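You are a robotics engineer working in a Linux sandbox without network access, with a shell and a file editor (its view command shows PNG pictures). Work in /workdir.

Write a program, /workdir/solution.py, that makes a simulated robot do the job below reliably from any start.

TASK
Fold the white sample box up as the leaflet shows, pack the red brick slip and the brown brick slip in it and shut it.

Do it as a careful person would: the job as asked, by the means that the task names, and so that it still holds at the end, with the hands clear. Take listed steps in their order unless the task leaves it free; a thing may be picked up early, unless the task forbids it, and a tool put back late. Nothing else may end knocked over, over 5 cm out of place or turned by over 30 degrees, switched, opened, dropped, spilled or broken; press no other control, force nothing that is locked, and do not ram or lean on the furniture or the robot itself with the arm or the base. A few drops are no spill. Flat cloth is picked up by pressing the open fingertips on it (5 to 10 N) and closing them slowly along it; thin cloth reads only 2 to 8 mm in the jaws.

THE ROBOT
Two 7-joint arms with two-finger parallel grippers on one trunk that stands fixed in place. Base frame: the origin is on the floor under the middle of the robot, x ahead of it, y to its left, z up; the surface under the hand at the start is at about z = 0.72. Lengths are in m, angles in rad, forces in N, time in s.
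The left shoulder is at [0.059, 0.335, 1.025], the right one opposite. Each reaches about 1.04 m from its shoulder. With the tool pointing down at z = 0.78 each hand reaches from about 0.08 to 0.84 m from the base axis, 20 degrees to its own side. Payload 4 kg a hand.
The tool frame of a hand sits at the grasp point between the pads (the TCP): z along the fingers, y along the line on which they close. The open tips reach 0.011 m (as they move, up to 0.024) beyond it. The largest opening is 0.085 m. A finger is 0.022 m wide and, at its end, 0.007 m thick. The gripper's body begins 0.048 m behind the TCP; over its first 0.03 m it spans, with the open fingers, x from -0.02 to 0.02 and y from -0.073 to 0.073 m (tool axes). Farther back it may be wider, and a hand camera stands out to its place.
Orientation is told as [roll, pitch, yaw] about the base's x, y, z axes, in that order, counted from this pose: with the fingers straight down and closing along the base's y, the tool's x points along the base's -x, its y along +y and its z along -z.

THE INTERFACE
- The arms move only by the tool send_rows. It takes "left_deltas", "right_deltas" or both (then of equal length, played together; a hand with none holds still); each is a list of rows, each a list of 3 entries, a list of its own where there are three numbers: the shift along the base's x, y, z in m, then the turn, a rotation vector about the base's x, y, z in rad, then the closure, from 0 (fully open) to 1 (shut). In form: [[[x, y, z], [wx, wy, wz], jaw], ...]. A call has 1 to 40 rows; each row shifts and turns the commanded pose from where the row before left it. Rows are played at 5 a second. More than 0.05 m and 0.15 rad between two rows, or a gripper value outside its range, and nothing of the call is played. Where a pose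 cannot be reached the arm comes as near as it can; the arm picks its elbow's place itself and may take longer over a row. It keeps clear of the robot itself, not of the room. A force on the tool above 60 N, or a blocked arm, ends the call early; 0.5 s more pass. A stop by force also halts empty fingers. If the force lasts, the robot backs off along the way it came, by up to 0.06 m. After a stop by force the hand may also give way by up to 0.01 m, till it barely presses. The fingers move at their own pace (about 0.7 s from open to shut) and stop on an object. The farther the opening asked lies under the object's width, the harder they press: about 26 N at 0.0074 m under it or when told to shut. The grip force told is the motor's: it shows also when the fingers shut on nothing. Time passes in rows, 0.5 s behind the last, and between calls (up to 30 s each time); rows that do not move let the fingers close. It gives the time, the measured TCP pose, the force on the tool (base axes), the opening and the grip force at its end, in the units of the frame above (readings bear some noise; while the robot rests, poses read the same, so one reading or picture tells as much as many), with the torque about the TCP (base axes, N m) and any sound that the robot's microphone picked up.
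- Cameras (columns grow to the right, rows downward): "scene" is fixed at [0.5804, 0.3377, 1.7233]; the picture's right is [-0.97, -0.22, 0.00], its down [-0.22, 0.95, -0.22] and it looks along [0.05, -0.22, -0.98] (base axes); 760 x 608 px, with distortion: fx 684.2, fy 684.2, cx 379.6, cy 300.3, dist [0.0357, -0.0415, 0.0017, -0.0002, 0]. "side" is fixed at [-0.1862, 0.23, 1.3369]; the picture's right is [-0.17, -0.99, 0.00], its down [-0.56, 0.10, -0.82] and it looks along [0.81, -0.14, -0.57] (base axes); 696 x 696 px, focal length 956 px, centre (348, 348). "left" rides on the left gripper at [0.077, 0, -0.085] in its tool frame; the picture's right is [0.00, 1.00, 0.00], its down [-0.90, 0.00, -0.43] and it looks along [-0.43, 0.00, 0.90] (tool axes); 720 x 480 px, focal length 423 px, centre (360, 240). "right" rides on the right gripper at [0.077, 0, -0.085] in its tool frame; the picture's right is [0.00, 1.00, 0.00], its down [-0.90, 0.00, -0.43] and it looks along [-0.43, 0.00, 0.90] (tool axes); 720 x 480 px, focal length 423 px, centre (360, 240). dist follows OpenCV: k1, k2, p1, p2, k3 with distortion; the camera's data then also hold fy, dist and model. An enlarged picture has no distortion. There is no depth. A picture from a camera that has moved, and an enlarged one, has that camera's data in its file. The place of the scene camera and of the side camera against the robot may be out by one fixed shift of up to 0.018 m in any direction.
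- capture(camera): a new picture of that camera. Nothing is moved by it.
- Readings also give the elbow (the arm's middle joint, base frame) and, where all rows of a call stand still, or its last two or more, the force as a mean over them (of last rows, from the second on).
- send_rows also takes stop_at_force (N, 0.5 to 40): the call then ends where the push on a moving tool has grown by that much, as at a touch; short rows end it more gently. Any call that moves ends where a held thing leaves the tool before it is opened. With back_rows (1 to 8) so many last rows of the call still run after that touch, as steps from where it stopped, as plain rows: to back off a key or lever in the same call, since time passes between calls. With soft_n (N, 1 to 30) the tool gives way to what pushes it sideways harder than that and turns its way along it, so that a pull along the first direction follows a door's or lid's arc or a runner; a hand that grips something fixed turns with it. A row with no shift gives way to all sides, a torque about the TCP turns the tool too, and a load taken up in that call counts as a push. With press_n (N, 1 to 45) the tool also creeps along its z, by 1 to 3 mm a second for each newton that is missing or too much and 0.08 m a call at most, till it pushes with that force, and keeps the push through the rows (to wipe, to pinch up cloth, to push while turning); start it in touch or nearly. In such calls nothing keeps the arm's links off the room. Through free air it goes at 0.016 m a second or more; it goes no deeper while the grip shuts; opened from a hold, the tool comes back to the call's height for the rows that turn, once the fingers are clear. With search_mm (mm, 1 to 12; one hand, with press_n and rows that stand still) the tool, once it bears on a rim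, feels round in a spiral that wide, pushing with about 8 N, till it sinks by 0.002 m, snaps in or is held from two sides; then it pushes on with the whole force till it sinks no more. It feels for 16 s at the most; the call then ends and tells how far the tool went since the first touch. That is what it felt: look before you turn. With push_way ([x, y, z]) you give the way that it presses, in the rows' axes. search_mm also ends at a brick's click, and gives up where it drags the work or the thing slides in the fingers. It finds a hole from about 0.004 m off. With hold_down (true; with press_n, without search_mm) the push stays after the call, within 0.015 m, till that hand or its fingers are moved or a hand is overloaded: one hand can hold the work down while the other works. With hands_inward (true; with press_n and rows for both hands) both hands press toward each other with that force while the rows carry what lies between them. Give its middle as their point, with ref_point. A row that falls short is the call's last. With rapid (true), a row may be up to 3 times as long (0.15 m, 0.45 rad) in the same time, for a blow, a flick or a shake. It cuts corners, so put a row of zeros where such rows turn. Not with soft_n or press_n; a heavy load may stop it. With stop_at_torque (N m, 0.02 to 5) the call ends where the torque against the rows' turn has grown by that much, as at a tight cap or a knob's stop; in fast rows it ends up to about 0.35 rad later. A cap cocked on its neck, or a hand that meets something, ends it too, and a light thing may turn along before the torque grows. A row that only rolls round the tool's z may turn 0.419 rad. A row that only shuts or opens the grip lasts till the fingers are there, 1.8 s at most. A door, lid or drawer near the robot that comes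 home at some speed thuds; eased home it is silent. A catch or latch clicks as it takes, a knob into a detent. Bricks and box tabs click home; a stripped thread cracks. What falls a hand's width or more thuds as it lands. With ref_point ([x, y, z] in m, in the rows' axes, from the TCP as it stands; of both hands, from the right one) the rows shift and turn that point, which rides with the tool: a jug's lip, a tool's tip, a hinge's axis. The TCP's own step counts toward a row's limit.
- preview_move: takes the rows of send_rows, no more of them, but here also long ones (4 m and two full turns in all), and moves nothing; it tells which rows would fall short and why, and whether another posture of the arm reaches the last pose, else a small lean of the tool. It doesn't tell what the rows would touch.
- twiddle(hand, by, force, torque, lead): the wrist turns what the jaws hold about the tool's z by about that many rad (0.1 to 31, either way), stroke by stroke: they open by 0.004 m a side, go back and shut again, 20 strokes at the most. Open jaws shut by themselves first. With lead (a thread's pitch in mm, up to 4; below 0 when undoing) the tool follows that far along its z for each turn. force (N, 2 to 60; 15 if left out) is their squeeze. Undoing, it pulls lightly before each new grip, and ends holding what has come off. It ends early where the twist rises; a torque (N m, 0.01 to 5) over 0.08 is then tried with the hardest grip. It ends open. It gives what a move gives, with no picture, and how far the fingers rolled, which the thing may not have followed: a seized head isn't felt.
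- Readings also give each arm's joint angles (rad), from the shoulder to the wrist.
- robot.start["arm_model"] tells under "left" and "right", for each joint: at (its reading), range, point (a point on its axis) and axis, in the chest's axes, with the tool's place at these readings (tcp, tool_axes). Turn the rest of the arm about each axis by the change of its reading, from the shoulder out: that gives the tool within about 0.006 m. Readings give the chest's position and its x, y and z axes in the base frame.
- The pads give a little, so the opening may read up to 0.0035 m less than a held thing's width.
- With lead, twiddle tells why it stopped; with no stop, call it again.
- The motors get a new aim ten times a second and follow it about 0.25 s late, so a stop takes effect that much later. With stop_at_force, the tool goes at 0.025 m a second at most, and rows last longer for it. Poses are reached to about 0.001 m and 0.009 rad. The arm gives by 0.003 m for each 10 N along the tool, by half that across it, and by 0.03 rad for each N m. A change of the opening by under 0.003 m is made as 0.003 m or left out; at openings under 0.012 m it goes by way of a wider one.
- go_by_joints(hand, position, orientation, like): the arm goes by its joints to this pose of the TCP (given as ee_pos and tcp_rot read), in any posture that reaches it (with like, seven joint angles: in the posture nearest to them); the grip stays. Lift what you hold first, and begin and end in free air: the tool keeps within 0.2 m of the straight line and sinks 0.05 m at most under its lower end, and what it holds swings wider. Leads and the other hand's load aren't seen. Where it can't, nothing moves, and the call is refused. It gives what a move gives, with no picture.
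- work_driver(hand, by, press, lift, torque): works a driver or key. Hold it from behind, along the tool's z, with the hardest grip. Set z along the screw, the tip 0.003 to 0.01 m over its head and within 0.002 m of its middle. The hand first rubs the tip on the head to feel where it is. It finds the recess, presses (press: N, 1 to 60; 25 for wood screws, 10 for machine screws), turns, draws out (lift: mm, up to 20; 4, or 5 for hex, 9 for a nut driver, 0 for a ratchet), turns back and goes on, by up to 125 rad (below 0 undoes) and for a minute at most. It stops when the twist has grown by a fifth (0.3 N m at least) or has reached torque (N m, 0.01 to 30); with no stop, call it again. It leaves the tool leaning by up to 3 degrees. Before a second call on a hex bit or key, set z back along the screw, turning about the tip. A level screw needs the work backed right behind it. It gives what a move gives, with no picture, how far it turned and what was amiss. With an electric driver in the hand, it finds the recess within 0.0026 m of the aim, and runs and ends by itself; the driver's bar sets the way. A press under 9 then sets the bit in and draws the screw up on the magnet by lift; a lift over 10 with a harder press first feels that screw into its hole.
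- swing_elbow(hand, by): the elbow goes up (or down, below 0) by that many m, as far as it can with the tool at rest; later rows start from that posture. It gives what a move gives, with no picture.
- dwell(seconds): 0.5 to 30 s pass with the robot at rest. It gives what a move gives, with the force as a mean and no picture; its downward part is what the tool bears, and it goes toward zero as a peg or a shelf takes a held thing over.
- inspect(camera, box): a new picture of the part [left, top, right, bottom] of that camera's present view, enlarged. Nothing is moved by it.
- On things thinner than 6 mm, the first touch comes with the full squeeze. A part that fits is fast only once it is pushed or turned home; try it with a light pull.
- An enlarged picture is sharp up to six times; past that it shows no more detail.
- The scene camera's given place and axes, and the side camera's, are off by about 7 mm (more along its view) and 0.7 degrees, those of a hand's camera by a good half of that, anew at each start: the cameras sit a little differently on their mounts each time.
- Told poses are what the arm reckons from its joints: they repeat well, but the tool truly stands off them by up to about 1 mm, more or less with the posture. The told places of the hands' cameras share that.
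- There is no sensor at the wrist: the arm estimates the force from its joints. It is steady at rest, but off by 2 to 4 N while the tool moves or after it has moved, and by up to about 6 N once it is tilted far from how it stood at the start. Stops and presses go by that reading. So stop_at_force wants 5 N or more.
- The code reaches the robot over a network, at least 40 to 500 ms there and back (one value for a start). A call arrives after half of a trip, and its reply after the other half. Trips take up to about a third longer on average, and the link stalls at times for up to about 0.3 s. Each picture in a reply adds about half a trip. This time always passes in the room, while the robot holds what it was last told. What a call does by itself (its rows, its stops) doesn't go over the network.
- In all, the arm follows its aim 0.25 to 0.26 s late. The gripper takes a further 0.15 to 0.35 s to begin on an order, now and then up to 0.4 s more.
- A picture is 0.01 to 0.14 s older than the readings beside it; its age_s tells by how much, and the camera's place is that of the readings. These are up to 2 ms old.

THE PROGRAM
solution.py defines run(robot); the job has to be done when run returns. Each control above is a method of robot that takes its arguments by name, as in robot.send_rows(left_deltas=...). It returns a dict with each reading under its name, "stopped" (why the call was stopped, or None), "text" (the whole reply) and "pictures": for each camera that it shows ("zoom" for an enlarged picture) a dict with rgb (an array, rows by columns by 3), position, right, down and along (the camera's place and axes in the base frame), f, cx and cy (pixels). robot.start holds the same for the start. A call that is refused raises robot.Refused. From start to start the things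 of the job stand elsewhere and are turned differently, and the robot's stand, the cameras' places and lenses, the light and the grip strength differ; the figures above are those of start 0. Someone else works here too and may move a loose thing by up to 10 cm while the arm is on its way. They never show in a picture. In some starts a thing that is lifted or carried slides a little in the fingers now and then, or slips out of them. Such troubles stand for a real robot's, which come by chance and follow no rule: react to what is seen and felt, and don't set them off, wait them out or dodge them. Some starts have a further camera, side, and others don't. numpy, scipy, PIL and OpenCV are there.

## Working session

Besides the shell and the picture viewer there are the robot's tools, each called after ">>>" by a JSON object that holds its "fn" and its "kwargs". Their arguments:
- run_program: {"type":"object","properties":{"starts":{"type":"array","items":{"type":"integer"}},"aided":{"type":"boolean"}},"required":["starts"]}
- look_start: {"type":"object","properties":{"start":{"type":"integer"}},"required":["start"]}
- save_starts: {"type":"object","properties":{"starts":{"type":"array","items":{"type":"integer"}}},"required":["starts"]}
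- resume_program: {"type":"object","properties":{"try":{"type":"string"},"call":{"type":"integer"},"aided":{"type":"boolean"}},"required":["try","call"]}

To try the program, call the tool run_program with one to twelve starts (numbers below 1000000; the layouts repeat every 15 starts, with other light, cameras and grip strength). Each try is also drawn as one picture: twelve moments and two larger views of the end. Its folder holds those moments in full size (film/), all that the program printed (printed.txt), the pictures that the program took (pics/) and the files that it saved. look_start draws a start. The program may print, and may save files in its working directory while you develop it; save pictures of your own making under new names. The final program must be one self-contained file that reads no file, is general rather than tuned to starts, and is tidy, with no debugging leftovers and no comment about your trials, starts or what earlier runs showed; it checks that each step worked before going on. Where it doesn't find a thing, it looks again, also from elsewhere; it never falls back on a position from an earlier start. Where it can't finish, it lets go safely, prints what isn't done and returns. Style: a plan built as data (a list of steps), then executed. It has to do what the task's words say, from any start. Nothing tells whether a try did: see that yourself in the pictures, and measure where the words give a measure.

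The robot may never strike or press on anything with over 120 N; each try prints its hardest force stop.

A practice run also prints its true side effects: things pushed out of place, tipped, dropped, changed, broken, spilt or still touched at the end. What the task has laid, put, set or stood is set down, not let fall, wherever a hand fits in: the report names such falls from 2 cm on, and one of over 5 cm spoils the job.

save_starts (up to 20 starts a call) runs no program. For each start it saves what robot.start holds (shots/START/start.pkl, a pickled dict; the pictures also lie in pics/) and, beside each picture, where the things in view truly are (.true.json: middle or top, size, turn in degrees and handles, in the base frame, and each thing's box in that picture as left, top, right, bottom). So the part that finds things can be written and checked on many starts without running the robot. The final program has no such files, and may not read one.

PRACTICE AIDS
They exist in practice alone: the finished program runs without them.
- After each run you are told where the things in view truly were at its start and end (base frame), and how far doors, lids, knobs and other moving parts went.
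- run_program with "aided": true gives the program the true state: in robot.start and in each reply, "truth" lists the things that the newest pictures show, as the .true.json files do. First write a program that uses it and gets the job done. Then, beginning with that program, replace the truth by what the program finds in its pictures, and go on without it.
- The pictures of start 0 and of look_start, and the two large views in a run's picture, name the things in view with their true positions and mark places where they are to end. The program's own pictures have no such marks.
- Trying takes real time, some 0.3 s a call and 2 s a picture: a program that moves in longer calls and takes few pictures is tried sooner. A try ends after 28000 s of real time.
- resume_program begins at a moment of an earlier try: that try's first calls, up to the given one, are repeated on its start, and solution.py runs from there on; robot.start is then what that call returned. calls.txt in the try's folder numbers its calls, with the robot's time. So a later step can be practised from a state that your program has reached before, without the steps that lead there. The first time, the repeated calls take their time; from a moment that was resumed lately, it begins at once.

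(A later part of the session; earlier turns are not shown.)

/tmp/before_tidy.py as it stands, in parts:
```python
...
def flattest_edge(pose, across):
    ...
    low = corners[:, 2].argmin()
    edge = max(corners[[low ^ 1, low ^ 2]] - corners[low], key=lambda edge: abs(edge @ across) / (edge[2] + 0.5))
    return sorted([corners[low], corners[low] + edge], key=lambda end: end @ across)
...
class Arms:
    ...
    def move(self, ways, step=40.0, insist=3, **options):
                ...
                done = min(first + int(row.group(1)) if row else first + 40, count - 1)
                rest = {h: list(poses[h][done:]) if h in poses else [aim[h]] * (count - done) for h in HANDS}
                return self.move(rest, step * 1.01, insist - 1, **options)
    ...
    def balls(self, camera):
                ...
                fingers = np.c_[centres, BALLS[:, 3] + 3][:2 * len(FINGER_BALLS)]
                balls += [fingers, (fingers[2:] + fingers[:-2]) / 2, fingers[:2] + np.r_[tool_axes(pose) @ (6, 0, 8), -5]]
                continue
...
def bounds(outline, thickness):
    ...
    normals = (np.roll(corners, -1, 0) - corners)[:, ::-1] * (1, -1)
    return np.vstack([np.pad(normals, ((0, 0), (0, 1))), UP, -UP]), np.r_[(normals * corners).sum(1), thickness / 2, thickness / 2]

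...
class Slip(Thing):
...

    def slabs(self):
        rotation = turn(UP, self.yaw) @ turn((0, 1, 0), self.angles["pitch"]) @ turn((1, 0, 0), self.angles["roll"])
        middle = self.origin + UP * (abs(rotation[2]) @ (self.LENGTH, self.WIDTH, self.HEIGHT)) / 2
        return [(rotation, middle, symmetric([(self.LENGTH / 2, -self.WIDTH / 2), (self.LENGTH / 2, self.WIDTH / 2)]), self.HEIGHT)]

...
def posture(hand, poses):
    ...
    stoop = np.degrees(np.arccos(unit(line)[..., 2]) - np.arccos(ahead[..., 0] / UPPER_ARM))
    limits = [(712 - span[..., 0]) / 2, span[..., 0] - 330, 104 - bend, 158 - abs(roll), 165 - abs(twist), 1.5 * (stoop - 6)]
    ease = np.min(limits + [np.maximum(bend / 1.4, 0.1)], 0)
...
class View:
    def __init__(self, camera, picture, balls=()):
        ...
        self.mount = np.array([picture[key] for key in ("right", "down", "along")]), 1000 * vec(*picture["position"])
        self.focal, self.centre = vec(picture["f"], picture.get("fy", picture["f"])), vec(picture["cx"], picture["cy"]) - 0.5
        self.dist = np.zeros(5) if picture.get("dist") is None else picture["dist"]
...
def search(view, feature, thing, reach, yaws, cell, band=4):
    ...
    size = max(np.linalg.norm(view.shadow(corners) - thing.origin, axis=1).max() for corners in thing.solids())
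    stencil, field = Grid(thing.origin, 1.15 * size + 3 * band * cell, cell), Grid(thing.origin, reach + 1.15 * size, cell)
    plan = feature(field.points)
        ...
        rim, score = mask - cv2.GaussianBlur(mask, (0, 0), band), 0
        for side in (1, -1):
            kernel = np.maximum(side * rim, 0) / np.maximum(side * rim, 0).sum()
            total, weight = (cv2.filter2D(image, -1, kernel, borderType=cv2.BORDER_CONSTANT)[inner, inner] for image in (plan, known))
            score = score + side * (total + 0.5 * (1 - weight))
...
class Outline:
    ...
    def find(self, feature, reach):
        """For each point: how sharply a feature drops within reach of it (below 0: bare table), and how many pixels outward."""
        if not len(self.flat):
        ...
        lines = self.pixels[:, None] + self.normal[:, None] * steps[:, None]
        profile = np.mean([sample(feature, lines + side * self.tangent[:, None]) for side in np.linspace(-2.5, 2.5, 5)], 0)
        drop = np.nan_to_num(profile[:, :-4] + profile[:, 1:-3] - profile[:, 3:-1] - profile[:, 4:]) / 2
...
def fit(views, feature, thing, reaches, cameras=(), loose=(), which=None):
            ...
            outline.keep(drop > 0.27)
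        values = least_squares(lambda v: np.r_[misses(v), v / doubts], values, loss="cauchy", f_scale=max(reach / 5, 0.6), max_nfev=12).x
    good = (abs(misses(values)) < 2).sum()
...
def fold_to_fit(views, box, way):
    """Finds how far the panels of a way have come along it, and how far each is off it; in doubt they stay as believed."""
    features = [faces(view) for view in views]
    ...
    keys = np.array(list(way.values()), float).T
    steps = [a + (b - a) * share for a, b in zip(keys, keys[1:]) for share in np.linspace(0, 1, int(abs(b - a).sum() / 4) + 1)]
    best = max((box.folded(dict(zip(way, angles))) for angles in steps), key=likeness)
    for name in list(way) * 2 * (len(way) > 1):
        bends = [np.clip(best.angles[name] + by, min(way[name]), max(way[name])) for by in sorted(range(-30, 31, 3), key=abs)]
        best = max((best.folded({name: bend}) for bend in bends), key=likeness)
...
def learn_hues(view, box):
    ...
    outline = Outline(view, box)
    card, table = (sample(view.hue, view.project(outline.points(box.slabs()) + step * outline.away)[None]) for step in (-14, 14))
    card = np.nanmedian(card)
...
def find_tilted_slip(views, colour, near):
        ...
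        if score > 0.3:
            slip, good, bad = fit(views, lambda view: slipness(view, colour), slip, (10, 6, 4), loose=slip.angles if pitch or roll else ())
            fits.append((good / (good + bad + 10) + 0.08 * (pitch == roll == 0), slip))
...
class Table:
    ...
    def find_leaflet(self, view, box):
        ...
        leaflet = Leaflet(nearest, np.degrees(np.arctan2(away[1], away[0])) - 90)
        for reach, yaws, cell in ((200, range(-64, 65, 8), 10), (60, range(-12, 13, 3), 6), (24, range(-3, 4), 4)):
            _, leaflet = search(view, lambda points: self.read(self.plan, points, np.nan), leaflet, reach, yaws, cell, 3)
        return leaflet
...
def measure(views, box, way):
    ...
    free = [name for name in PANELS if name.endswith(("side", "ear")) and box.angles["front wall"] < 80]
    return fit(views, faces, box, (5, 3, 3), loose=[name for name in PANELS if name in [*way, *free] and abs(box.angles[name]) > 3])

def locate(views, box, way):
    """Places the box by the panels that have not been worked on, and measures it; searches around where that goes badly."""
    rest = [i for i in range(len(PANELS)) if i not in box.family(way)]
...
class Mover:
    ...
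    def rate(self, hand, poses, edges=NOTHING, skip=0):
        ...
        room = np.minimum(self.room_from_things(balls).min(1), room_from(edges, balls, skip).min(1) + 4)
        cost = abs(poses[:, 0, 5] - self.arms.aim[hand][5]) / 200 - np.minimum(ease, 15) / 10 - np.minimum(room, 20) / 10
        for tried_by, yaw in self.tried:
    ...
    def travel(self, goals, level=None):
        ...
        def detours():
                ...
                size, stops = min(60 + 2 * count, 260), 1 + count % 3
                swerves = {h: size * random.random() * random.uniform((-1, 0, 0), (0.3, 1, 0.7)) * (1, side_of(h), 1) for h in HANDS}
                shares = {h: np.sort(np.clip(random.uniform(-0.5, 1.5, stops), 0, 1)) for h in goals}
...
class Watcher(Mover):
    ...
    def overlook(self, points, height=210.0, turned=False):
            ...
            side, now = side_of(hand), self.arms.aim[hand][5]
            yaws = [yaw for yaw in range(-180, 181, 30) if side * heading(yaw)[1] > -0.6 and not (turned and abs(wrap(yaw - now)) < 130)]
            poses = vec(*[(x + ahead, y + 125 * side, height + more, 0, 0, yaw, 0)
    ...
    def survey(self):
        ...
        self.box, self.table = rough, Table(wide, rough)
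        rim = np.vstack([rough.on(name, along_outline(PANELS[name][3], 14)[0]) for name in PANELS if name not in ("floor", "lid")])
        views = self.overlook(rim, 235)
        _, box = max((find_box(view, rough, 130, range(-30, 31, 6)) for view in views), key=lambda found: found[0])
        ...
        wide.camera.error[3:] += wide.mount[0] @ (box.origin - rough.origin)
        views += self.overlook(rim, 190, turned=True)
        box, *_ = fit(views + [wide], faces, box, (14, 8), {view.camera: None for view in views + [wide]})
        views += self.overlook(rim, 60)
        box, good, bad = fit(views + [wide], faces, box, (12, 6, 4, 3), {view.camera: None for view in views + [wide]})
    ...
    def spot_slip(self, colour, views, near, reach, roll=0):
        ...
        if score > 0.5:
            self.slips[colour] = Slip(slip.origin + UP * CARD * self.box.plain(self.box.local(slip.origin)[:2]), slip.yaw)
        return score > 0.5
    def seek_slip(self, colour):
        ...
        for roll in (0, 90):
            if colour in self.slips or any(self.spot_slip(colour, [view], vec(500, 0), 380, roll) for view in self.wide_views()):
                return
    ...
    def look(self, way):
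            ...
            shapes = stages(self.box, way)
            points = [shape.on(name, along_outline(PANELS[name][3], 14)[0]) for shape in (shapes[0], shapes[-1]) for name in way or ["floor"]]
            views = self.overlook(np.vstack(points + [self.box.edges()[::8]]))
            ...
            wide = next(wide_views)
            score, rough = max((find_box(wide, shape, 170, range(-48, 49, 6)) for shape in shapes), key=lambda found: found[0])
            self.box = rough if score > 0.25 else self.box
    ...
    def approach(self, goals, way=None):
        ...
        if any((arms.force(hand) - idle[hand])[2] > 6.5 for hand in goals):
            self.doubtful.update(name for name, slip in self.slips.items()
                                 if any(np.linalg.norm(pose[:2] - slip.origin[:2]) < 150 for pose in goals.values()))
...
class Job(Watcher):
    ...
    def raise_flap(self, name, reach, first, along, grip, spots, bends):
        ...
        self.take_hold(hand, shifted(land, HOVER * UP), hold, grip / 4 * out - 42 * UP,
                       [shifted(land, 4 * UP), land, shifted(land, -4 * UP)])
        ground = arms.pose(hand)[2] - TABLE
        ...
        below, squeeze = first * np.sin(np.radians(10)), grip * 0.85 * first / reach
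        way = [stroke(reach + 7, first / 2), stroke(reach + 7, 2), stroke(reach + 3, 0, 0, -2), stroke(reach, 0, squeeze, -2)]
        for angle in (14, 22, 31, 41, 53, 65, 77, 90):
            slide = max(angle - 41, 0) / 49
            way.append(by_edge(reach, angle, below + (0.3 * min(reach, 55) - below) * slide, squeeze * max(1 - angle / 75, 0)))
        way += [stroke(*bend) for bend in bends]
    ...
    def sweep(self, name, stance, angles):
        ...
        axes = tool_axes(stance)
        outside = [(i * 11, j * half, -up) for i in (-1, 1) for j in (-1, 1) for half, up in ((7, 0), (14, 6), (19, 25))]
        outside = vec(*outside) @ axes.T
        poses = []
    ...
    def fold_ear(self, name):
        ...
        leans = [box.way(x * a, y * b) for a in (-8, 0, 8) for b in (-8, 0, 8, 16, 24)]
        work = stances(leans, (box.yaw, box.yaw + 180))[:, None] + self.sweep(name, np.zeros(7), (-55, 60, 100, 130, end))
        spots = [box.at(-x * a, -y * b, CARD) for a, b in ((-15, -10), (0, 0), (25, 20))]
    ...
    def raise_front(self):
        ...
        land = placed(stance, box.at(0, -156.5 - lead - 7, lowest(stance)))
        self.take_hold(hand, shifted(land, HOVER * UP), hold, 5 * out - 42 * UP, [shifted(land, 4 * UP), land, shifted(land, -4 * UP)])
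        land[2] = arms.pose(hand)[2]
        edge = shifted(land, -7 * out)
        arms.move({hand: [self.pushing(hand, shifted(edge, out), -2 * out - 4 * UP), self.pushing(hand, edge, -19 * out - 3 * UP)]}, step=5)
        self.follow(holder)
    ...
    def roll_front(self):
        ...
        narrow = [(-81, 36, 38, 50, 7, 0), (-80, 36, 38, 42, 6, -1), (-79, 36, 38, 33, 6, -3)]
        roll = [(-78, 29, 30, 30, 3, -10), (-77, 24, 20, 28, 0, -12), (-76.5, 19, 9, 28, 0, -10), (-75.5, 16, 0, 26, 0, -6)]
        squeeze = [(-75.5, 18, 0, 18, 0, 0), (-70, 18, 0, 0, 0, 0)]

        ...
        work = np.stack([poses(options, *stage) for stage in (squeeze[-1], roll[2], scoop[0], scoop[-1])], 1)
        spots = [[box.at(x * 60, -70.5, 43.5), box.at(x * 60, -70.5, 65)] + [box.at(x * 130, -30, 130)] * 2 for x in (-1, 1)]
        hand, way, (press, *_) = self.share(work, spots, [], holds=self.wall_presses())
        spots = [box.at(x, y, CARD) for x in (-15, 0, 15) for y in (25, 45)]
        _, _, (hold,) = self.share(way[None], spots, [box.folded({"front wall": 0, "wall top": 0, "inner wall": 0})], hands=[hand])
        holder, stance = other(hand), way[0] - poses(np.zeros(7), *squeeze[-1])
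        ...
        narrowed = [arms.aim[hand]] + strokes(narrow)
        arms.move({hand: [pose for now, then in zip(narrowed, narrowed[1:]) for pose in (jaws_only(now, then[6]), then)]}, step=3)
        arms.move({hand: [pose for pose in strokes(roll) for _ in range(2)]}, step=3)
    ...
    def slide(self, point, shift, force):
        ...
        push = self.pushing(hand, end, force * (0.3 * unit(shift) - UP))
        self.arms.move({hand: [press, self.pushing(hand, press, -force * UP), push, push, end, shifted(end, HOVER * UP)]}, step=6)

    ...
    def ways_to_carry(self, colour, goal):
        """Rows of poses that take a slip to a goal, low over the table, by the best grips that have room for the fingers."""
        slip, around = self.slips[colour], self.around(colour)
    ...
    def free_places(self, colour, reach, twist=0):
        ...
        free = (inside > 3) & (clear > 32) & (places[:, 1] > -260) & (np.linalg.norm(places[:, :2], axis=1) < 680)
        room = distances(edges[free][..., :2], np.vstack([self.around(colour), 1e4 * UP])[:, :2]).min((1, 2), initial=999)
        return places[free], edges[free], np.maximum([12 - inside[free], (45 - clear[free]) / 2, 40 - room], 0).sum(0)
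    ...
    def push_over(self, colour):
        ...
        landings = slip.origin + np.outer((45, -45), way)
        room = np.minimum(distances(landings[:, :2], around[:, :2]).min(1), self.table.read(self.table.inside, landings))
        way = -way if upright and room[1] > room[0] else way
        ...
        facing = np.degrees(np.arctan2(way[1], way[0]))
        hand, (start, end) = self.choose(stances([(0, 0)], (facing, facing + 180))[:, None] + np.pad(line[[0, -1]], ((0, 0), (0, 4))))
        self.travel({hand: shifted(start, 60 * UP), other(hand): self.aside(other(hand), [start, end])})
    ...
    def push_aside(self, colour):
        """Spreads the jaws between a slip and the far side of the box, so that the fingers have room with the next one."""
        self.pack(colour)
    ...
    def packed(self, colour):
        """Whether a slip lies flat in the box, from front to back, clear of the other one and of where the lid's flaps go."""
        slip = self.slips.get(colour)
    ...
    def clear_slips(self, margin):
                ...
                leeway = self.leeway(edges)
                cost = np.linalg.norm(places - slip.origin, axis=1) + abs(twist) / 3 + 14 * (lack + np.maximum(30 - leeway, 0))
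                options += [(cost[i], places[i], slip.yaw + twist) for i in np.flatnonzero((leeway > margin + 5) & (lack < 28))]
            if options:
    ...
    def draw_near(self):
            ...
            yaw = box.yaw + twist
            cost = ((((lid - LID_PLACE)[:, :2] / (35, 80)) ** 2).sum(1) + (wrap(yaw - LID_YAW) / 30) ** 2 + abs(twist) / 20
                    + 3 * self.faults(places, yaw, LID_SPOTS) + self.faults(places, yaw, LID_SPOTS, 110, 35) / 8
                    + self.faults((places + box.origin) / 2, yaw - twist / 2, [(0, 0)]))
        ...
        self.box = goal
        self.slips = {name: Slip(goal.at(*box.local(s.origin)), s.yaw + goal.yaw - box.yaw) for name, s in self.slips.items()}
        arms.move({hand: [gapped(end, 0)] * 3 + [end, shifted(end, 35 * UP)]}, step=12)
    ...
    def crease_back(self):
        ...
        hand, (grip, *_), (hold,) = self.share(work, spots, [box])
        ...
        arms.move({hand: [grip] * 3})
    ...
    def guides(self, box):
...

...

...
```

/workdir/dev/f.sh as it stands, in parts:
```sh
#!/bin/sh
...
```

```bash
cd /workdir; cat > /tmp/tidy.py <<'EOF'
import sys; sys.path[:0]=['/workdir/dev','/tmp']
from ed import edit
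from wrap import brk
brk('core','balls += [fingers,','fingers[:2] + np')
brk('model','return np.vstack([np.pad','np.r_[(normals') if False else None
edit('model.py',
 ("    return np.vstack([np.pad(normals, ((0, 0), (0, 1))), UP, -UP]), np.r_[(normals * corners).sum(1), thickness / 2, thickness / 2]",
  "    limits = np.r_[(normals * corners).sum(1), thickness / 2, thickness / 2]\n    return np.vstack([np.pad(normals, ((0, 0), (0, 1))), UP, -UP]), limits"),
 ("        return [(rotation, middle, symmetric([(self.LENGTH / 2, -self.WIDTH / 2), (self.LENGTH / 2, self.WIDTH / 2)]), self.HEIGHT)]",
  "        outline = symmetric([(self.LENGTH / 2, -self.WIDTH / 2), (self.LENGTH / 2, self.WIDTH / 2)])\n        return [(rotation, middle, outline, self.HEIGHT)]"))
brk('plan','limits = [(712','165 - abs(twist)')
edit('see.py',
 ('''        self.focal, self.centre = vec(picture["f"], picture.get("fy", picture["f"])), vec(picture["cx"], picture["cy"]) - 0.5''',
  '''        self.focal = vec(picture["f"], picture.get("fy", picture["f"]))\n        self.centre = vec(picture["cx"], picture["cy"]) - 0.5'''),
 ("    stencil, field = Grid(thing.origin, 1.15 * size + 3 * band * cell, cell), Grid(thing.origin, reach + 1.15 * size, cell)",
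  "    stencil = Grid(thing.origin, 1.15 * size + 3 * band * cell, cell)\n    field = Grid(thing.origin, reach + 1.15 * size, cell)"),
 ('''"""For each point: how sharply a feature drops within reach of it (below 0: bare table), and how many pixels outward."""''',
  '''"""For each point: how sharply a feature drops near it (below 0: bare table), and how many pixels outward."""'''),
 ('''"""Finds how far the panels of a way have come along it, and how far each is off it; in doubt they stay as believed."""''',
  '''"""Finds how far the panels of a way have come along it, and how far each is off it; in doubt nothing changes."""'''),
 ('''"""Places the box by the panels that have not been worked on, and measures it; searches around where that goes badly."""''',
  '''"""Places the box by the panels not worked on, and measures it; searches around where that goes badly."""'''),
 ("    return fit(views, faces, box, (5, 3, 3), loose=[name for name in PANELS if name in [*way, *free] and abs(box.angles[name]) > 3])",
  "    loose = [name for name in PANELS if name in [*way, *free] and abs(box.angles[name]) > 3]\n    return fit(views, faces, box, (5, 3, 3), loose=loose)"),
 ("            slip, good, bad = fit(views, lambda view: slipness(view, colour), slip, (10, 6, 4), loose=slip.angles if pitch or roll else ())",
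  "            loose = slip.angles if pitch or roll else ()\n            slip, good, bad = fit(views, lambda view: slipness(view, colour), slip, (10, 6, 4), loose=loose)"),
 ("            _, leaflet = search(view, lambda points: self.read(self.plan, points, np.nan), leaflet, reach, yaws, cell, 3)",
  "            _, leaflet = search(view, paleness, leaflet, reach, yaws, cell, 3)"),
 ("        for reach, yaws, cell in ((200, range(-64", "        paleness = functools.partial(self.read, self.plan, beyond=np.nan)\n        for reach, yaws, cell in ((200, range(-64"))
brk('see','total, weight =','for image in')
brk('see','profile = np.mean','for side in')
brk('see','values = least_squares','loss=')
brk('see','steps = [a +','for share in')
brk('see','bends = [np.clip','for by in')
brk('see','card, table = (sample','for step in')
edit('eyes.py',
 ("        cost = abs(poses[:, 0, 5] - self.arms.aim[hand][5]) / 200 - np.minimum(ease, 15) / 10 - np.minimum(room, 20) / 10",
  "        turning = abs(poses[:, 0, 5] - self.arms.aim[hand][5])\n        cost = turning / 200 - np.minimum(ease, 15) / 10 - np.minimum(room, 20) / 10"),
 ("""        rim = np.vstack([rough.on(name, along_outline(PANELS[name][3], 14)[0]) for name in PANELS if name not in ("floor", "lid")])
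        views = self.overlook(rim, 235)""",
  """        border = np.vstack([rough.outline(name) for name in PANELS if name not in ("floor", "lid")])
        views = self.overlook(border, 235)"""),
 ("self.overlook(rim, 190","self.overlook(border, 190"),("self.overlook(rim, 60","self.overlook(border, 60"),
 ("            self.slips[colour] = Slip(slip.origin + UP * CARD * self.box.plain(self.box.local(slip.origin)[:2]), slip.yaw)",
  "            on_card = self.box.plain(self.box.local(slip.origin)[:2])\n            self.slips[colour] = Slip(slip.origin + UP * CARD * on_card, slip.yaw)"),
 ("            if colour in self.slips or any(self.spot_slip(colour, [view], vec(500, 0), 380, roll) for view in self.wide_views()):",
  "            sightings = (self.spot_slip(colour, [view], vec(500, 0), 380, roll) for view in self.wide_views())\n            if colour in self.slips or any(sightings):"),
 ("""[shape.on(name, along_outline(PANELS[name][3], 14)[0]) for shape in (shapes[0]""","""[shape.outline(name) for shape in (shapes[0]"""))
edit('model.py',("""    def slabs(self):
        return [(*frame,""","""    def outline(self, name):
        return self.on(name, along_outline(PANELS[name][3], 14)[0])

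    def slabs(self):
        return [(*frame,"""))
brk('eyes','swerves = {h:','for h in HANDS')
brk('eyes','yaws = [yaw for','if side *')
brk('eyes','score, rough = max','key=lambda')
edit('job.py',
 ("        way = [stroke(reach + 7, first / 2), stroke(reach + 7, 2), stroke(reach + 3, 0, 0, -2), stroke(reach, 0, squeeze, -2)]",
  "        way = [stroke(reach + 7, first / 2), stroke(reach + 7, 2),\n               stroke(reach + 3, 0, 0, -2), stroke(reach, 0, squeeze, -2)]"),
 ("            way.append(by_edge(reach, angle, below + (0.3 * min(reach, 55) - below) * slide, squeeze * max(1 - angle / 75, 0)))",
  "            lower = below + (0.3 * min(reach, 55) - below) * slide\n            way.append(by_edge(reach, angle, lower, squeeze * max(1 - angle / 75, 0)))"),
 ("        outside = [(i * 11, j * half, -up) for i in (-1, 1) for j in (-1, 1) for half, up in ((7, 0), (14, 6), (19, 25))]\n        outside = vec(*outside) @ axes.T",
  "        profile = (7, 0), (14, 6), (19, 25)\n        outside = vec(*[(i * 11, j * half, -up) for i in (-1, 1) for j in (-1, 1) for half, up in profile]) @ axes.T"),
 ("        work = stances(leans, (box.yaw, box.yaw + 180))[:, None] + self.sweep(name, np.zeros(7), (-55, 60, 100, 130, end))",
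  "        keys = self.sweep(name, np.zeros(7), (-55, 60, 100, 130, end))\n        work = stances(leans, (box.yaw, box.yaw + 180))[:, None] + keys"),
 ("        roll = [(-78, 29, 30, 30, 3, -10), (-77, 24, 20, 28, 0, -12), (-76.5, 19, 9, 28, 0, -10), (-75.5, 16, 0, 26, 0, -6)]",
  "        roll = [(-78, 29, 30, 30, 3, -10), (-77, 24, 20, 28, 0, -12), (-76.5, 19, 9, 28, 0, -10),\n                (-75.5, 16, 0, 26, 0, -6)]"),
 ("        spots = [[box.at(x * 60, -70.5, 43.5), box.at(x * 60, -70.5, 65)] + [box.at(x * 130, -30, 130)] * 2 for x in (-1, 1)]",
  "        spots = [[box.at(x * 60, -70.5, z) for z in (43.5, 65)] + [box.at(x * 130, -30, 130)] * 2 for x in (-1, 1)]"),
 ("""        _, _, (hold,) = self.share(way[None], spots, [box.folded({"front wall": 0, "wall top": 0, "inner wall": 0})], hands=[hand])""",
  """        flat_front = box.folded({"front wall": 0, "wall top": 0, "inner wall": 0})\n        _, _, (hold,) = self.share(way[None], spots, [flat_front], hands=[hand])"""),
 ("""        arms.move({hand: [pose for now, then in zip(narrowed, narrowed[1:]) for pose in (jaws_only(now, then[6]), then)]}, step=3)""",
  """        way = [pose for now, then in zip(narrowed, narrowed[1:]) for pose in (jaws_only(now, then[6]), then)]\n        arms.move({hand: way}, step=3)"""),
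 ("""        self.arms.move({hand: [press, self.pushing(hand, press, -force * UP), push, push, end, shifted(end, HOVER * UP)]}, step=6)""",
  """        way = [press, self.pushing(hand, press, -force * UP), push, push, end, shifted(end, HOVER * UP)]\n        self.arms.move({hand: way}, step=6)"""),
 ('''"""Rows of poses that take a slip to a goal, low over the table, by the best grips that have room for the fingers."""''',
  '''"""Rows of poses that take a slip to a goal, low over the table, by the best grips that have room."""'''),
 ("""        room = distances(edges[free][..., :2], np.vstack([self.around(colour), 1e4 * UP])[:, :2]).min((1, 2), initial=999)""",
  """        around = np.vstack([self.around(colour), 1e4 * UP])\n        room = distances(edges[free][..., :2], around[:, :2]).min((1, 2), initial=999)"""),
 ("""        hand, (start, end) = self.choose(stances([(0, 0)], (facing, facing + 180))[:, None] + np.pad(line[[0, -1]], ((0, 0), (0, 4))))""",
  """        ends = np.pad(line[[0, -1]], ((0, 0), (0, 4)))\n        hand, (start, end) = self.choose(stances([(0, 0)], (facing, facing + 180))[:, None] + ends)"""),
 ('''"""Spreads the jaws between a slip and the far side of the box, so that the fingers have room with the next one."""''',
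  '''"""Spreads the jaws between a slip and the far side of the box, to make room for the next one."""'''),
 ('''"""Whether a slip lies flat in the box, from front to back, clear of the other one and of where the lid's flaps go."""''',
  '''"""Whether a slip lies flat in the box, from front to back, clear of the other one and of the lid's flaps."""'''),
 ("""                cost = np.linalg.norm(places - slip.origin, axis=1) + abs(twist) / 3 + 14 * (lack + np.maximum(30 - leeway, 0))
                options += [(cost[i], places[i], slip.yaw + twist) for i in np.flatnonzero((leeway > margin + 5) & (lack < 28))]""",
  """                effort = np.linalg.norm(places - slip.origin, axis=1) + abs(twist) / 3
                cost = effort + 14 * (lack + np.maximum(30 - leeway, 0))
                fitting = np.flatnonzero((leeway > margin + 5) & (lack < 28))
                options += [(cost[i], places[i], slip.yaw + twist) for i in fitting]"""),
 ("""            cost = ((((lid - LID_PLACE)[:, :2] / (35, 80)) ** 2).sum(1) + (wrap(yaw - LID_YAW) / 30) ** 2 + abs(twist) / 20
""","""            astray = (((lid - LID_PLACE)[:, :2] / (35, 80)) ** 2).sum(1) + (wrap(yaw - LID_YAW) / 30) ** 2
            cost = (astray + abs(twist) / 20
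"""),
 ("""        self.take_hold(hand, shifted(gapped(grip, 52), 34 * UP), hold, -22 * UP, [shifted(gapped(grip, 52), 17 * UP)] + [gapped(grip, 52)] * 2)""",
  """        astride = gapped(grip, 52)\n        self.take_hold(hand, shifted(astride, 34 * UP), hold, -22 * UP, [shifted(astride, 17 * UP), astride, astride])"""),
 ('''"""Ways for the shut fingers to stand on the front wall, leaning out of the lid's way and rocked nearly upright."""''',
  '''"""Ways for the shut fingers to stand on the front wall, out of the lid's way, and to rock nearly upright."""'''),
 ("""(42, 0, 30, 3), (54, 0, 30, 2), (66, 0, 30, 1),
                (78, 0, 30, 0),""","""(42, 0, 30, 3), (54, 0, 30, 2),
                (66, 0, 30, 1), (78, 0, 30, 0),"""),
 ("""            return [self.pushing(hand, pose, force) for (pose,), force in (poses(stance[None], *stage) for stage in stages)]""",
  """            pushes = [poses(stance[None], *stage) for stage in stages]\n            return [self.pushing(hand, pose, force) for (pose,), force in pushes]"""),
 ("""        arms.move({holder: [self.pushing(holder, pose, 2 * out - 22 * UP) for pose in guide[2:] for _ in range(2)]}, step=4)""",
  """        rock = [self.pushing(holder, pose, 2 * out - 22 * UP) for pose in guide[2:] for _ in range(2)]\n        arms.move({holder: rock}, step=4)"""),
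 ("""        arms.move({hand: [shifted(arms.aim[hand], UP * np.clip(TABLE + 110 - arms.aim[hand][2], 0, 70))] for hand in HANDS}, step=12)""",
  """        lifts = {hand: UP * np.clip(TABLE + 110 - arms.aim[hand][2], 0, 70) for hand in HANDS}\n        arms.move({hand: [shifted(arms.aim[hand], lifts[hand])] for hand in HANDS}, step=12)"""))
brk('job','self.take_hold(hand, shifted(land, HOVER * UP), hold, 5','[shifted(land, 4')
brk('job','arms.move({hand: [self.pushing(hand, shifted(edge','self.pushing(hand, edge,')
brk('job','room = np.minimum(distances(landings','self.table.read')
brk('job','self.slips = {name','for name, s')
EOF
python3 /tmp/tidy.py; dev/f.sh; grep -n '.\{121,\}' solution.py; python3 -m pyflakes solution.py 2>&1 | head; diff /tmp/before_tidy.py solution.py | grep '^>' | head -120
```

```text
 1916 12740 99442 solution.py
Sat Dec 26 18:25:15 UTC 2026
python3.13: No module named pyflakes
>                 balls += [fingers, (fingers[2:] + fingers[:-2]) / 2,
>                           fingers[:2] + np.r_[tool_axes(pose) @ (6, 0, 8), -5]]
>     limits = np.r_[(normals * corners).sum(1), thickness / 2, thickness / 2]
>     return np.vstack([np.pad(normals, ((0, 0), (0, 1))), UP, -UP]), limits
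>         outline = symmetric([(self.LENGTH / 2, -self.WIDTH / 2), (self.LENGTH / 2, self.WIDTH / 2)])
>         return [(rotation, middle, outline, self.HEIGHT)]
>     def outline(self, name):
>         return self.on(name, along_outline(PANELS[name][3], 14)[0])
> 
>     limits = [(712 - span[..., 0]) / 2, span[..., 0] - 330, 104 - bend, 158 - abs(roll),
>               165 - abs(twist), 1.5 * (stoop - 6)]
>         self.focal = vec(picture["f"], picture.get("fy", picture["f"]))
>         self.centre = vec(picture["cx"], picture["cy"]) - 0.5
>     stencil = Grid(thing.origin, 1.15 * size + 3 * band * cell, cell)
>     field = Grid(thing.origin, reach + 1.15 * size, cell)
>             total, weight = (cv2.filter2D(image, -1, kernel, borderType=cv2.BORDER_CONSTANT)[inner, inner]
>                              for image in (plan, known))
>         """For each point: how sharply a feature drops near it (below 0: bare table), and how many pixels outward."""
>         profile = np.mean([sample(feature, lines + side * self.tangent[:, None])
>                            for side in np.linspace(-2.5, 2.5, 5)], 0)
>         values = least_squares(lambda v: np.r_[misses(v), v / doubts], values,
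>                                loss="cauchy", f_scale=max(reach / 5, 0.6), max_nfev=12).x
>     """Finds how far the panels of a way have come along it, and how far each is off it; in doubt nothing changes."""
>     steps = [a + (b - a) * share for a, b in zip(keys, keys[1:])
>              for share in np.linspace(0, 1, int(abs(b - a).sum() / 4) + 1)]
>         bends = [np.clip(best.angles[name] + by, min(way[name]), max(way[name]))
>                  for by in sorted(range(-30, 31, 3), key=abs)]
>     card, table = (sample(view.hue, view.project(outline.points(box.slabs()) + step * outline.away)[None])
>                    for step in (-14, 14))
>             loose = slip.angles if pitch or roll else ()
>             slip, good, bad = fit(views, lambda view: slipness(view, colour), slip, (10, 6, 4), loose=loose)
>         paleness = functools.partial(self.read, self.plan, beyond=np.nan)
>             _, leaflet = search(view, paleness, leaflet, reach, yaws, cell, 3)
>     loose = [name for name in PANELS if name in [*way, *free] and abs(box.angles[name]) > 3]
>     return fit(views, faces, box, (5, 3, 3), loose=loose)
>     """Places the box by the panels not worked on, and measures it; searches around where that goes badly."""
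>         turning = abs(poses[:, 0, 5] - self.arms.aim[hand][5])
>         cost = turning / 200 - np.minimum(ease, 15) / 10 - np.minimum(room, 20) / 10
>                 swerves = {h: size * random.random() * random.uniform((-1, 0, 0), (0.3, 1, 0.7)) * (1, side_of(h), 1)
>                            for h in HANDS}
>             yaws = [yaw for yaw in range(-180, 181, 30)
>                     if side * heading(yaw)[1] > -0.6 and not (turned and abs(wrap(yaw - now)) < 130)]
>         border = np.vstack([rough.outline(name) for name in PANELS if name not in ("floor", "lid")])
>         views = self.overlook(border, 235)
>         views += self.overlook(border, 190, turned=True)
>         views += self.overlook(border, 60)
>             on_card = self.box.plain(self.box.local(slip.origin)[:2])
>             self.slips[colour] = Slip(slip.origin + UP * CARD * on_card, slip.yaw)
>             sightings = (self.spot_slip(colour, [view], vec(500, 0), 380, roll) for view in self.wide_views())
>             if colour in self.slips or any(sightings):
>             points = [shape.outline(name) for shape in (shapes[0], shapes[-1]) for name in way or ["floor"]]
>             score, rough = max((find_box(wide, shape, 170, range(-48, 49, 6)) for shape in shapes),
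>                                key=lambda found: found[0])
>         way = [stroke(reach + 7, first / 2), stroke(reach + 7, 2),
>                stroke(reach + 3, 0, 0, -2), stroke(reach, 0, squeeze, -2)]
>             lower = below + (0.3 * min(reach, 55) - below) * slide
>             way.append(by_edge(reach, angle, lower, squeeze * max(1 - angle / 75, 0)))
>         profile = (7, 0), (14, 6), (19, 25)
>         outside = vec(*[(i * 11, j * half, -up) for i in (-1, 1) for j in (-1, 1) for half, up in profile]) @ axes.T
>         keys = self.sweep(name, np.zeros(7), (-55, 60, 100, 130, end))
>         work = stances(leans, (box.yaw, box.yaw + 180))[:, None] + keys
>         self.take_hold(hand, shifted(land, HOVER * UP), hold, 5 * out - 42 * UP,
>                        [shifted(land, 4 * UP), land, shifted(land, -4 * UP)])
>         arms.move({hand: [self.pushing(hand, shifted(edge, out), -2 * out - 4 * UP),
>                           self.pushing(hand, edge, -19 * out - 3 * UP)]}, step=5)
>         roll = [(-78, 29, 30, 30, 3, -10), (-77, 24, 20, 28, 0, -12), (-76.5, 19, 9, 28, 0, -10),
>                 (-75.5, 16, 0, 26, 0, -6)]
>         spots = [[box.at(x * 60, -70.5, z) for z in (43.5, 65)] + [box.at(x * 130, -30, 130)] * 2 for x in (-1, 1)]
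>         flat_front = box.folded({"front wall": 0, "wall top": 0, "inner wall": 0})
>         _, _, (hold,) = self.share(way[None], spots, [flat_front], hands=[hand])
>         way = [pose for now, then in zip(narrowed, narrowed[1:]) for pose in (jaws_only(now, then[6]), then)]
>         arms.move({hand: way}, step=3)
>         way = [press, self.pushing(hand, press, -force * UP), push, push, end, shifted(end, HOVER * UP)]
>         self.arms.move({hand: way}, step=6)
>         """Rows of poses that take a slip to a goal, low over the table, by the best grips that have room."""
>         around = np.vstack([self.around(colour), 1e4 * UP])
>         room = distances(edges[free][..., :2], around[:, :2]).min((1, 2), initial=999)
>         room = np.minimum(distances(landings[:, :2], around[:, :2]).min(1),
>                           self.table.read(self.table.inside, landings))
>         ends = np.pad(line[[0, -1]], ((0, 0), (0, 4)))
>         hand, (start, end) = self.choose(stances([(0, 0)], (facing, facing + 180))[:, None] + ends)
>         """Spreads the jaws between a slip and the far side of the box, to make room for the next one."""
>         """Whether a slip lies flat in the box, from front to back, clear of the other one and of the lid's flaps."""
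>                 effort = np.linalg.norm(places - slip.origin, axis=1) + abs(twist) / 3
>                 cost = effort + 14 * (lack + np.maximum(30 - leeway, 0))
>                 fitting = np.flatnonzero((leeway > margin + 5) & (lack < 28))
>                 options += [(cost[i], places[i], slip.yaw + twist) for i in fitting]
>             astray = (((lid - LID_PLACE)[:, :2] / (35, 80)) ** 2).sum(1) + (wrap(yaw - LID_YAW) / 30) ** 2
>             cost = (astray + abs(twist) / 20
>         self.slips = {name: Slip(goal.at(*box.local(s.origin)), s.yaw + goal.yaw - box.yaw)
>                       for name, s in self.slips.items()}
>         astride = gapped(grip, 52)
>         self.take_hold(hand, shifted(astride, 34 * UP), hold, -22 * UP, [shifted(astride, 17 * UP), astride, astride])
>         """Ways for the shut fingers to stand on the front wall, out of the lid's way, and to rock nearly upright."""
>         lift = [(15, 0, 30, 0), (15, 0, 30, 6), (23, 0, 30, 5), (32, 0, 30, 4), (42, 0, 30, 3), (54, 0, 30, 2),
>                 (66, 0, 30, 1), (78, 0, 30, 0), (90, 0, 30, 0), (90, 15, 32, 0)]
>             pushes = [poses(stance[None], *stage) for stage in stages]
>             return [self.pushing(hand, pose, force) for (pose,), force in pushes]
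>         rock = [self.pushing(holder, pose, 2 * out - 22 * UP) for pose in guide[2:] for _ in range(2)]
>         arms.move({holder: rock}, step=4)
>         lifts = {hand: UP * np.clip(TABLE + 110 - arms.aim[hand][2], 0, 70) for hand in HANDS}
>         arms.move({hand: [shifted(arms.aim[hand], lifts[hand])] for hand in HANDS}, step=12)
```

>>> {"fn": "run_program", "kwargs": {"starts": [1001,1022,1043,1064,1085,1107,1128,1149,1170,1191]}}

```text
start 1001: the program ran to its end; ended at 532 s after 245 calls; force stops 0; side effects: none; picture: runs/073_start1001/film.png
truly, at the start (base frame, m): white sample box middle [0.591, 0.161, 0.721], turned -72.0 degrees; red brick slip middle [0.413, 0.035, 0.73], turned -106.0 degrees; white sample box inside top [0.592, 0.161, 0.723], turned -72.0 degrees; brown brick slip middle [0.522, -0.185, 0.73], turned -135.0 degrees; white sample box left side middle [0.559, 0.257, 0.721], turned to 0.0 degrees (shut 90.0, open 0.0); white sample box left front ear middle [0.469, 0.227, 0.721], turned to 0.0 degrees (shut 90.0, open 0.0); white sample box left back ear middle [0.647, 0.286, 0.721], turned to 0.0 degrees (shut 90.0, open 0.0); white sample box front wall middle [0.502, 0.131, 0.721], turned to -0.0 degrees (shut 90.0, open 0.0); white sample box wall top middle [0.48, 0.124, 0.721], turned to 0.0 degrees (shut 90.0, open 0.0); white sample box back wall middle [0.68, 0.191, 0.721], turned to -0.0 degrees (shut 90.0, open 0.0); white sample box inner wall middle [0.459, 0.117, 0.721], turned to 0.0 degrees (shut 90.0, open 0.0); white sample box left lid wing middle [0.737, 0.306, 0.721], turned to 0.0 degrees (shut 90.0, open 0.0); white sample box right front ear middle [0.533, 0.035,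 0.721], turned to 0.0 degrees (shut 90.0, open 0.0); white sample box lid middle [0.764, 0.219, 0.721], turned to 0.0 degrees (shut 90.0, open 0.0); white sample box right side middle [0.623, 0.065, 0.721], turned to 0.0 degrees (shut 90.0, open 0.0); white sample box right back ear middle [0.711, 0.095, 0.721], turned to 0.0 degrees (shut 90.0, open 0.0)
truly, at the end (base frame, m): white sample box middle [0.457, 0.013, 0.721], turned -36.0 degrees; red brick slip middle [0.433, 0.041, 0.733], turned -126.0 degrees; white sample box inside top [0.458, 0.014, 0.723], turned -36.0 degrees; brown brick slip middle [0.487, 0.0, 0.733], turned -125.0 degrees; white sample box wall top middle [0.416, -0.045, 0.761], turned to 78.8 degrees (shut 90.0, open 0.0); white sample box inner wall middle [0.418, -0.042, 0.743], turned to 100.0 degrees (shut 90.0, open 0.0); white sample box front wall middle [0.414, -0.048, 0.741], turned to 89.4 degrees (shut 90.0, open 0.0); white sample box left front ear middle [0.369, -0.011, 0.741], turned to 89.5 degrees (shut 90.0, open 0.0); white sample box lid flap middle [0.42, -0.039, 0.74], turned to 88.7 degrees (shut 90.0, open 0.0); white sample box lid middle [0.46, 0.016, 0.758], turned to 91.7 degrees (shut 90.0, open 0.0); white sample box left back ear middle [0.451, 0.105, 0.741], turned to 89.7 degrees (shut 90.0, open 0.0); white sample box right front ear middle [0.462, -0.079, 0.741], turned to 89.5 degrees (shut 90.0, open 0.0); white sample box left lid wing middle [0.396, 0.06, 0.743], turned to 89.0 degrees (shut 90.0, open 0.0); white sample box left side middle [0.391, 0.061, 0.741], turned to 89.2 degrees (shut 90.0, open 0.0); white sample box back wall middle [0.501, 0.073, 0.741], turned to 90.4 degrees (shut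 90.0, open 0.0); white sample box right lid wing middle [0.521, -0.03, 0.743], turned to 92.3 degrees (shut 90.0, open 0.0)
truly, parts that move: white sample box left side turns from 90 (shut) to 0 (open) degrees: 0 at the start, 0 to 160.9 on the way, 89.2 at the end; white sample box left front ear turns from 90 (shut) to 0 (open) degrees: 0 at the start, -76.7 to 149.2 on the way, 89.5 at the end; white sample box left back ear turns from 90 (shut) to 0 (open) degrees: 0 at the start, -76.6 to 165.1 on the way, 89.7 at the end; white sample box front wall turns from 90 (shut) to 0 (open) degrees: -0 at the start, -0.2 to 93.2 on the way, 89.4 at the end; white sample box wall top turns from 90 (shut) to 0 (open) degrees: 0 at the start, 0 to 84.2 on the way, 78.8 at the end; white sample box back wall turns from 90 (shut) to 0 (open) degrees: -0 at the start, -0.8 to 90.6 on the way, 90.4 at the end; white sample box inner wall turns from 90 (shut) to 0 (open) degrees: 0 at the start, 0 to 125.2 on the way, 100 at the end; white sample box left lid wing turns from 90 (shut) to 0 (open) degrees: 0 at the start, 0 to 172 on the way, 89 at the end
The box is packed and shut.

start 1022: the program ran to its end; ended at 689 s after 280 calls; force stops 1, the hardest at 60 N; side effects: none; picture: runs/073_start1022/film.png
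truly, at the start (base frame, m): white sample box middle [0.596, 0.158, 0.721], turned -73.0 degrees; red brick slip middle [0.381, -0.023, 0.73], turned 143.0 degrees; white sample box inside top [0.598, 0.158, 0.723], turned -73.0 degrees; brown brick slip middle [0.522, -0.074, 0.73], turned 40.0 degrees; white sample box left front ear middle [0.475, 0.225, 0.721], turned to 0.0 degrees (shut 90.0, open 0.0); white sample box left side middle [0.566, 0.254, 0.721], turned to 0.0 degrees (shut 90.0, open 0.0); white sample box front wall middle [0.506, 0.129, 0.721], turned to -0.0 degrees (shut 90.0, open 0.0); white sample box wall top middle [0.485, 0.123, 0.721], turned to 0.0 degrees (shut 90.0, open 0.0); white sample box inner wall middle [0.463, 0.116, 0.721], turned to 0.0 degrees (shut 90.0, open 0.0); white sample box left back ear middle [0.654, 0.282, 0.721], turned to 0.0 degrees (shut 90.0, open 0.0); white sample box back wall middle [0.685, 0.186, 0.721], turned to -0.0 degrees (shut 90.0, open 0.0); white sample box right front ear middle [0.536, 0.033, 0.721], turned to 0.0 degrees (shut 90.0, open 0.0); white sample box right side middle [0.626, 0.061, 0.721], turned to 0.0 degrees (shut 90.0, open 0.0); white sample box left lid wing middle [0.745, 0.3, 0.721], turned to 0.0 degrees (shut 90.0, open 0.0); white sample box right back ear middle [0.715, 0.089, 0.721], turned to 0.0 degrees (shut 90.0, open 0.0); white sample box lid middle [0.77, 0.212, 0.721], turned to 0.0 degrees (shut 90.0, open 0.0)
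truly, at the end (base frame, m): white sample box middle [0.405, 0.068, 0.721], turned -74.0 degrees; red brick slip middle [0.401, 0.104, 0.733], turned -164.0 degrees; white sample box inside top [0.406, 0.069, 0.723], turned -74.0 degrees; brown brick slip middle [0.42, 0.039, 0.733], turned 16.0 degrees; white sample box lid flap middle [0.476, 0.089, 0.896], turned to 57.2 degrees (shut 90.0, open 0.0); white sample box left lid wing middle [0.459, 0.164, 0.821], turned to 91.1 degrees (shut 90.0, open 0.0); white sample box lid middle [0.495, 0.094, 0.82], turned to 45.4 degrees (shut 90.0, open 0.0); white sample box wall top middle [0.336, 0.048, 0.761], turned to 85.6 degrees (shut 90.0, open 0.0); white sample box right front ear middle [0.353, -0.007, 0.741], turned to 89.5 degrees (shut 90.0, open 0.0); white sample box right lid wing middle [0.502, 0.017, 0.821], turned to 91.3 degrees (shut 90.0, open 0.0); white sample box front wall middle [0.333, 0.047, 0.741], turned to 89.2 degrees (shut 90.0, open 0.0); white sample box inner wall middle [0.34, 0.049, 0.742], turned to 93.3 degrees (shut 90.0, open 0.0); white sample box right side middle [0.427, -0.01, 0.741], turned to 89.6 degrees (shut 90.0, open 0.0); white sample box left back ear middle [0.458, 0.145, 0.741], turned to 86.0 degrees (shut 90.0, open 0.0); white sample box left front ear middle [0.321, 0.103, 0.741], turned to 89.5 degrees (shut 90.0, open 0.0); white sample box back wall middle [0.488, 0.092, 0.736], turned to 49.3 degrees (shut 90.0, open 0.0)
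truly, parts that move: white sample box left front ear turns from 90 (shut) to 0 (open) degrees: 0 at the start, -77.9 to 148.6 on the way, 89.5 at the end; white sample box left side turns from 90 (shut) to 0 (open) degrees: 0 at the start, 0 to 161.1 on the way, 89.6 at the end; white sample box front wall turns from 90 (shut) to 0 (open) degrees: -0 at the start, -0.1 to 90.8 on the way, 89.2 at the end; white sample box wall top turns from 90 (shut) to 0 (open) degrees: 0 at the start, 0 to 89.9 on the way, 85.6 at the end; white sample box inner wall turns from 90 (shut) to 0 (open) degrees: 0 at the start, 0 to 128.4 on the way, 93.3 at the end; white sample box left back ear turns from 90 (shut) to 0 (open) degrees: 0 at the start, -77.9 to 161.1 on the way, 86 at the end; white sample box back wall turns from 90 (shut) to 0 (open) degrees: -0 at the start, -0.9 to 90.7 on the way, 49.3 at the end; white sample box right front ear turns from 90 (shut) to 0 (open) degrees: 0 at the start, -78.9 to 150.8 on the way, 89.5 at the end
pack the brown slip: the brown slip has no room where it is to go
shut the lid: the lid's flap is stuck above the front wall
shut the lid: stopped in row 16 (left hand): the force on the tool passed its limit at 60 N (the readings are from after the stop); the commanded pose is now the measured one
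shut the lid: the hands find no room
shut the lid: the hands find no room
shut the lid: the hands find no room
Not done: shut the lid

start 1043: the program ran to its end; ended at 605 s after 268 calls; force stops 0; side effects: none; picture: runs/073_start1043/film.png
truly, at the start (base frame, m): white sample box middle [0.598, 0.118, 0.721], turned -68.0 degrees; red brick slip middle [0.431, 0.007, 0.73], turned -78.0 degrees; white sample box inside top [0.6, 0.119, 0.723], turned -68.0 degrees; brown brick slip middle [0.524, -0.139, 0.73], turned -172.0 degrees; white sample box left front ear middle [0.473, 0.177, 0.721], turned to 0.0 degrees (shut 90.0, open 0.0); white sample box left side middle [0.561, 0.212, 0.721], turned to 0.0 degrees (shut 90.0, open 0.0); white sample box front wall middle [0.511, 0.084, 0.721], turned to -0.0 degrees (shut 90.0, open 0.0); white sample box wall top middle [0.49, 0.075, 0.721], turned to 0.0 degrees (shut 90.0, open 0.0); white sample box inner wall middle [0.469, 0.067, 0.721], turned to 0.0 degrees (shut 90.0, open 0.0); white sample box left back ear middle [0.648, 0.246, 0.721], turned to 0.0 degrees (shut 90.0, open 0.0); white sample box back wall middle [0.686, 0.153, 0.721], turned to -0.0 degrees (shut 90.0, open 0.0); white sample box right front ear middle [0.547, -0.01, 0.721], turned to 0.0 degrees (shut 90.0, open 0.0); white sample box right side middle [0.635, 0.024, 0.721], turned to 0.0 degrees (shut 90.0, open 0.0); white sample box left lid wing middle [0.737, 0.271, 0.721], turned to 0.0 degrees (shut 90.0, open 0.0); white sample box right back ear middle [0.722, 0.058, 0.721], turned to 0.0 degrees (shut 90.0, open 0.0); white sample box lid middle [0.768, 0.185, 0.721], turned to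 0.0 degrees (shut 90.0, open 0.0)
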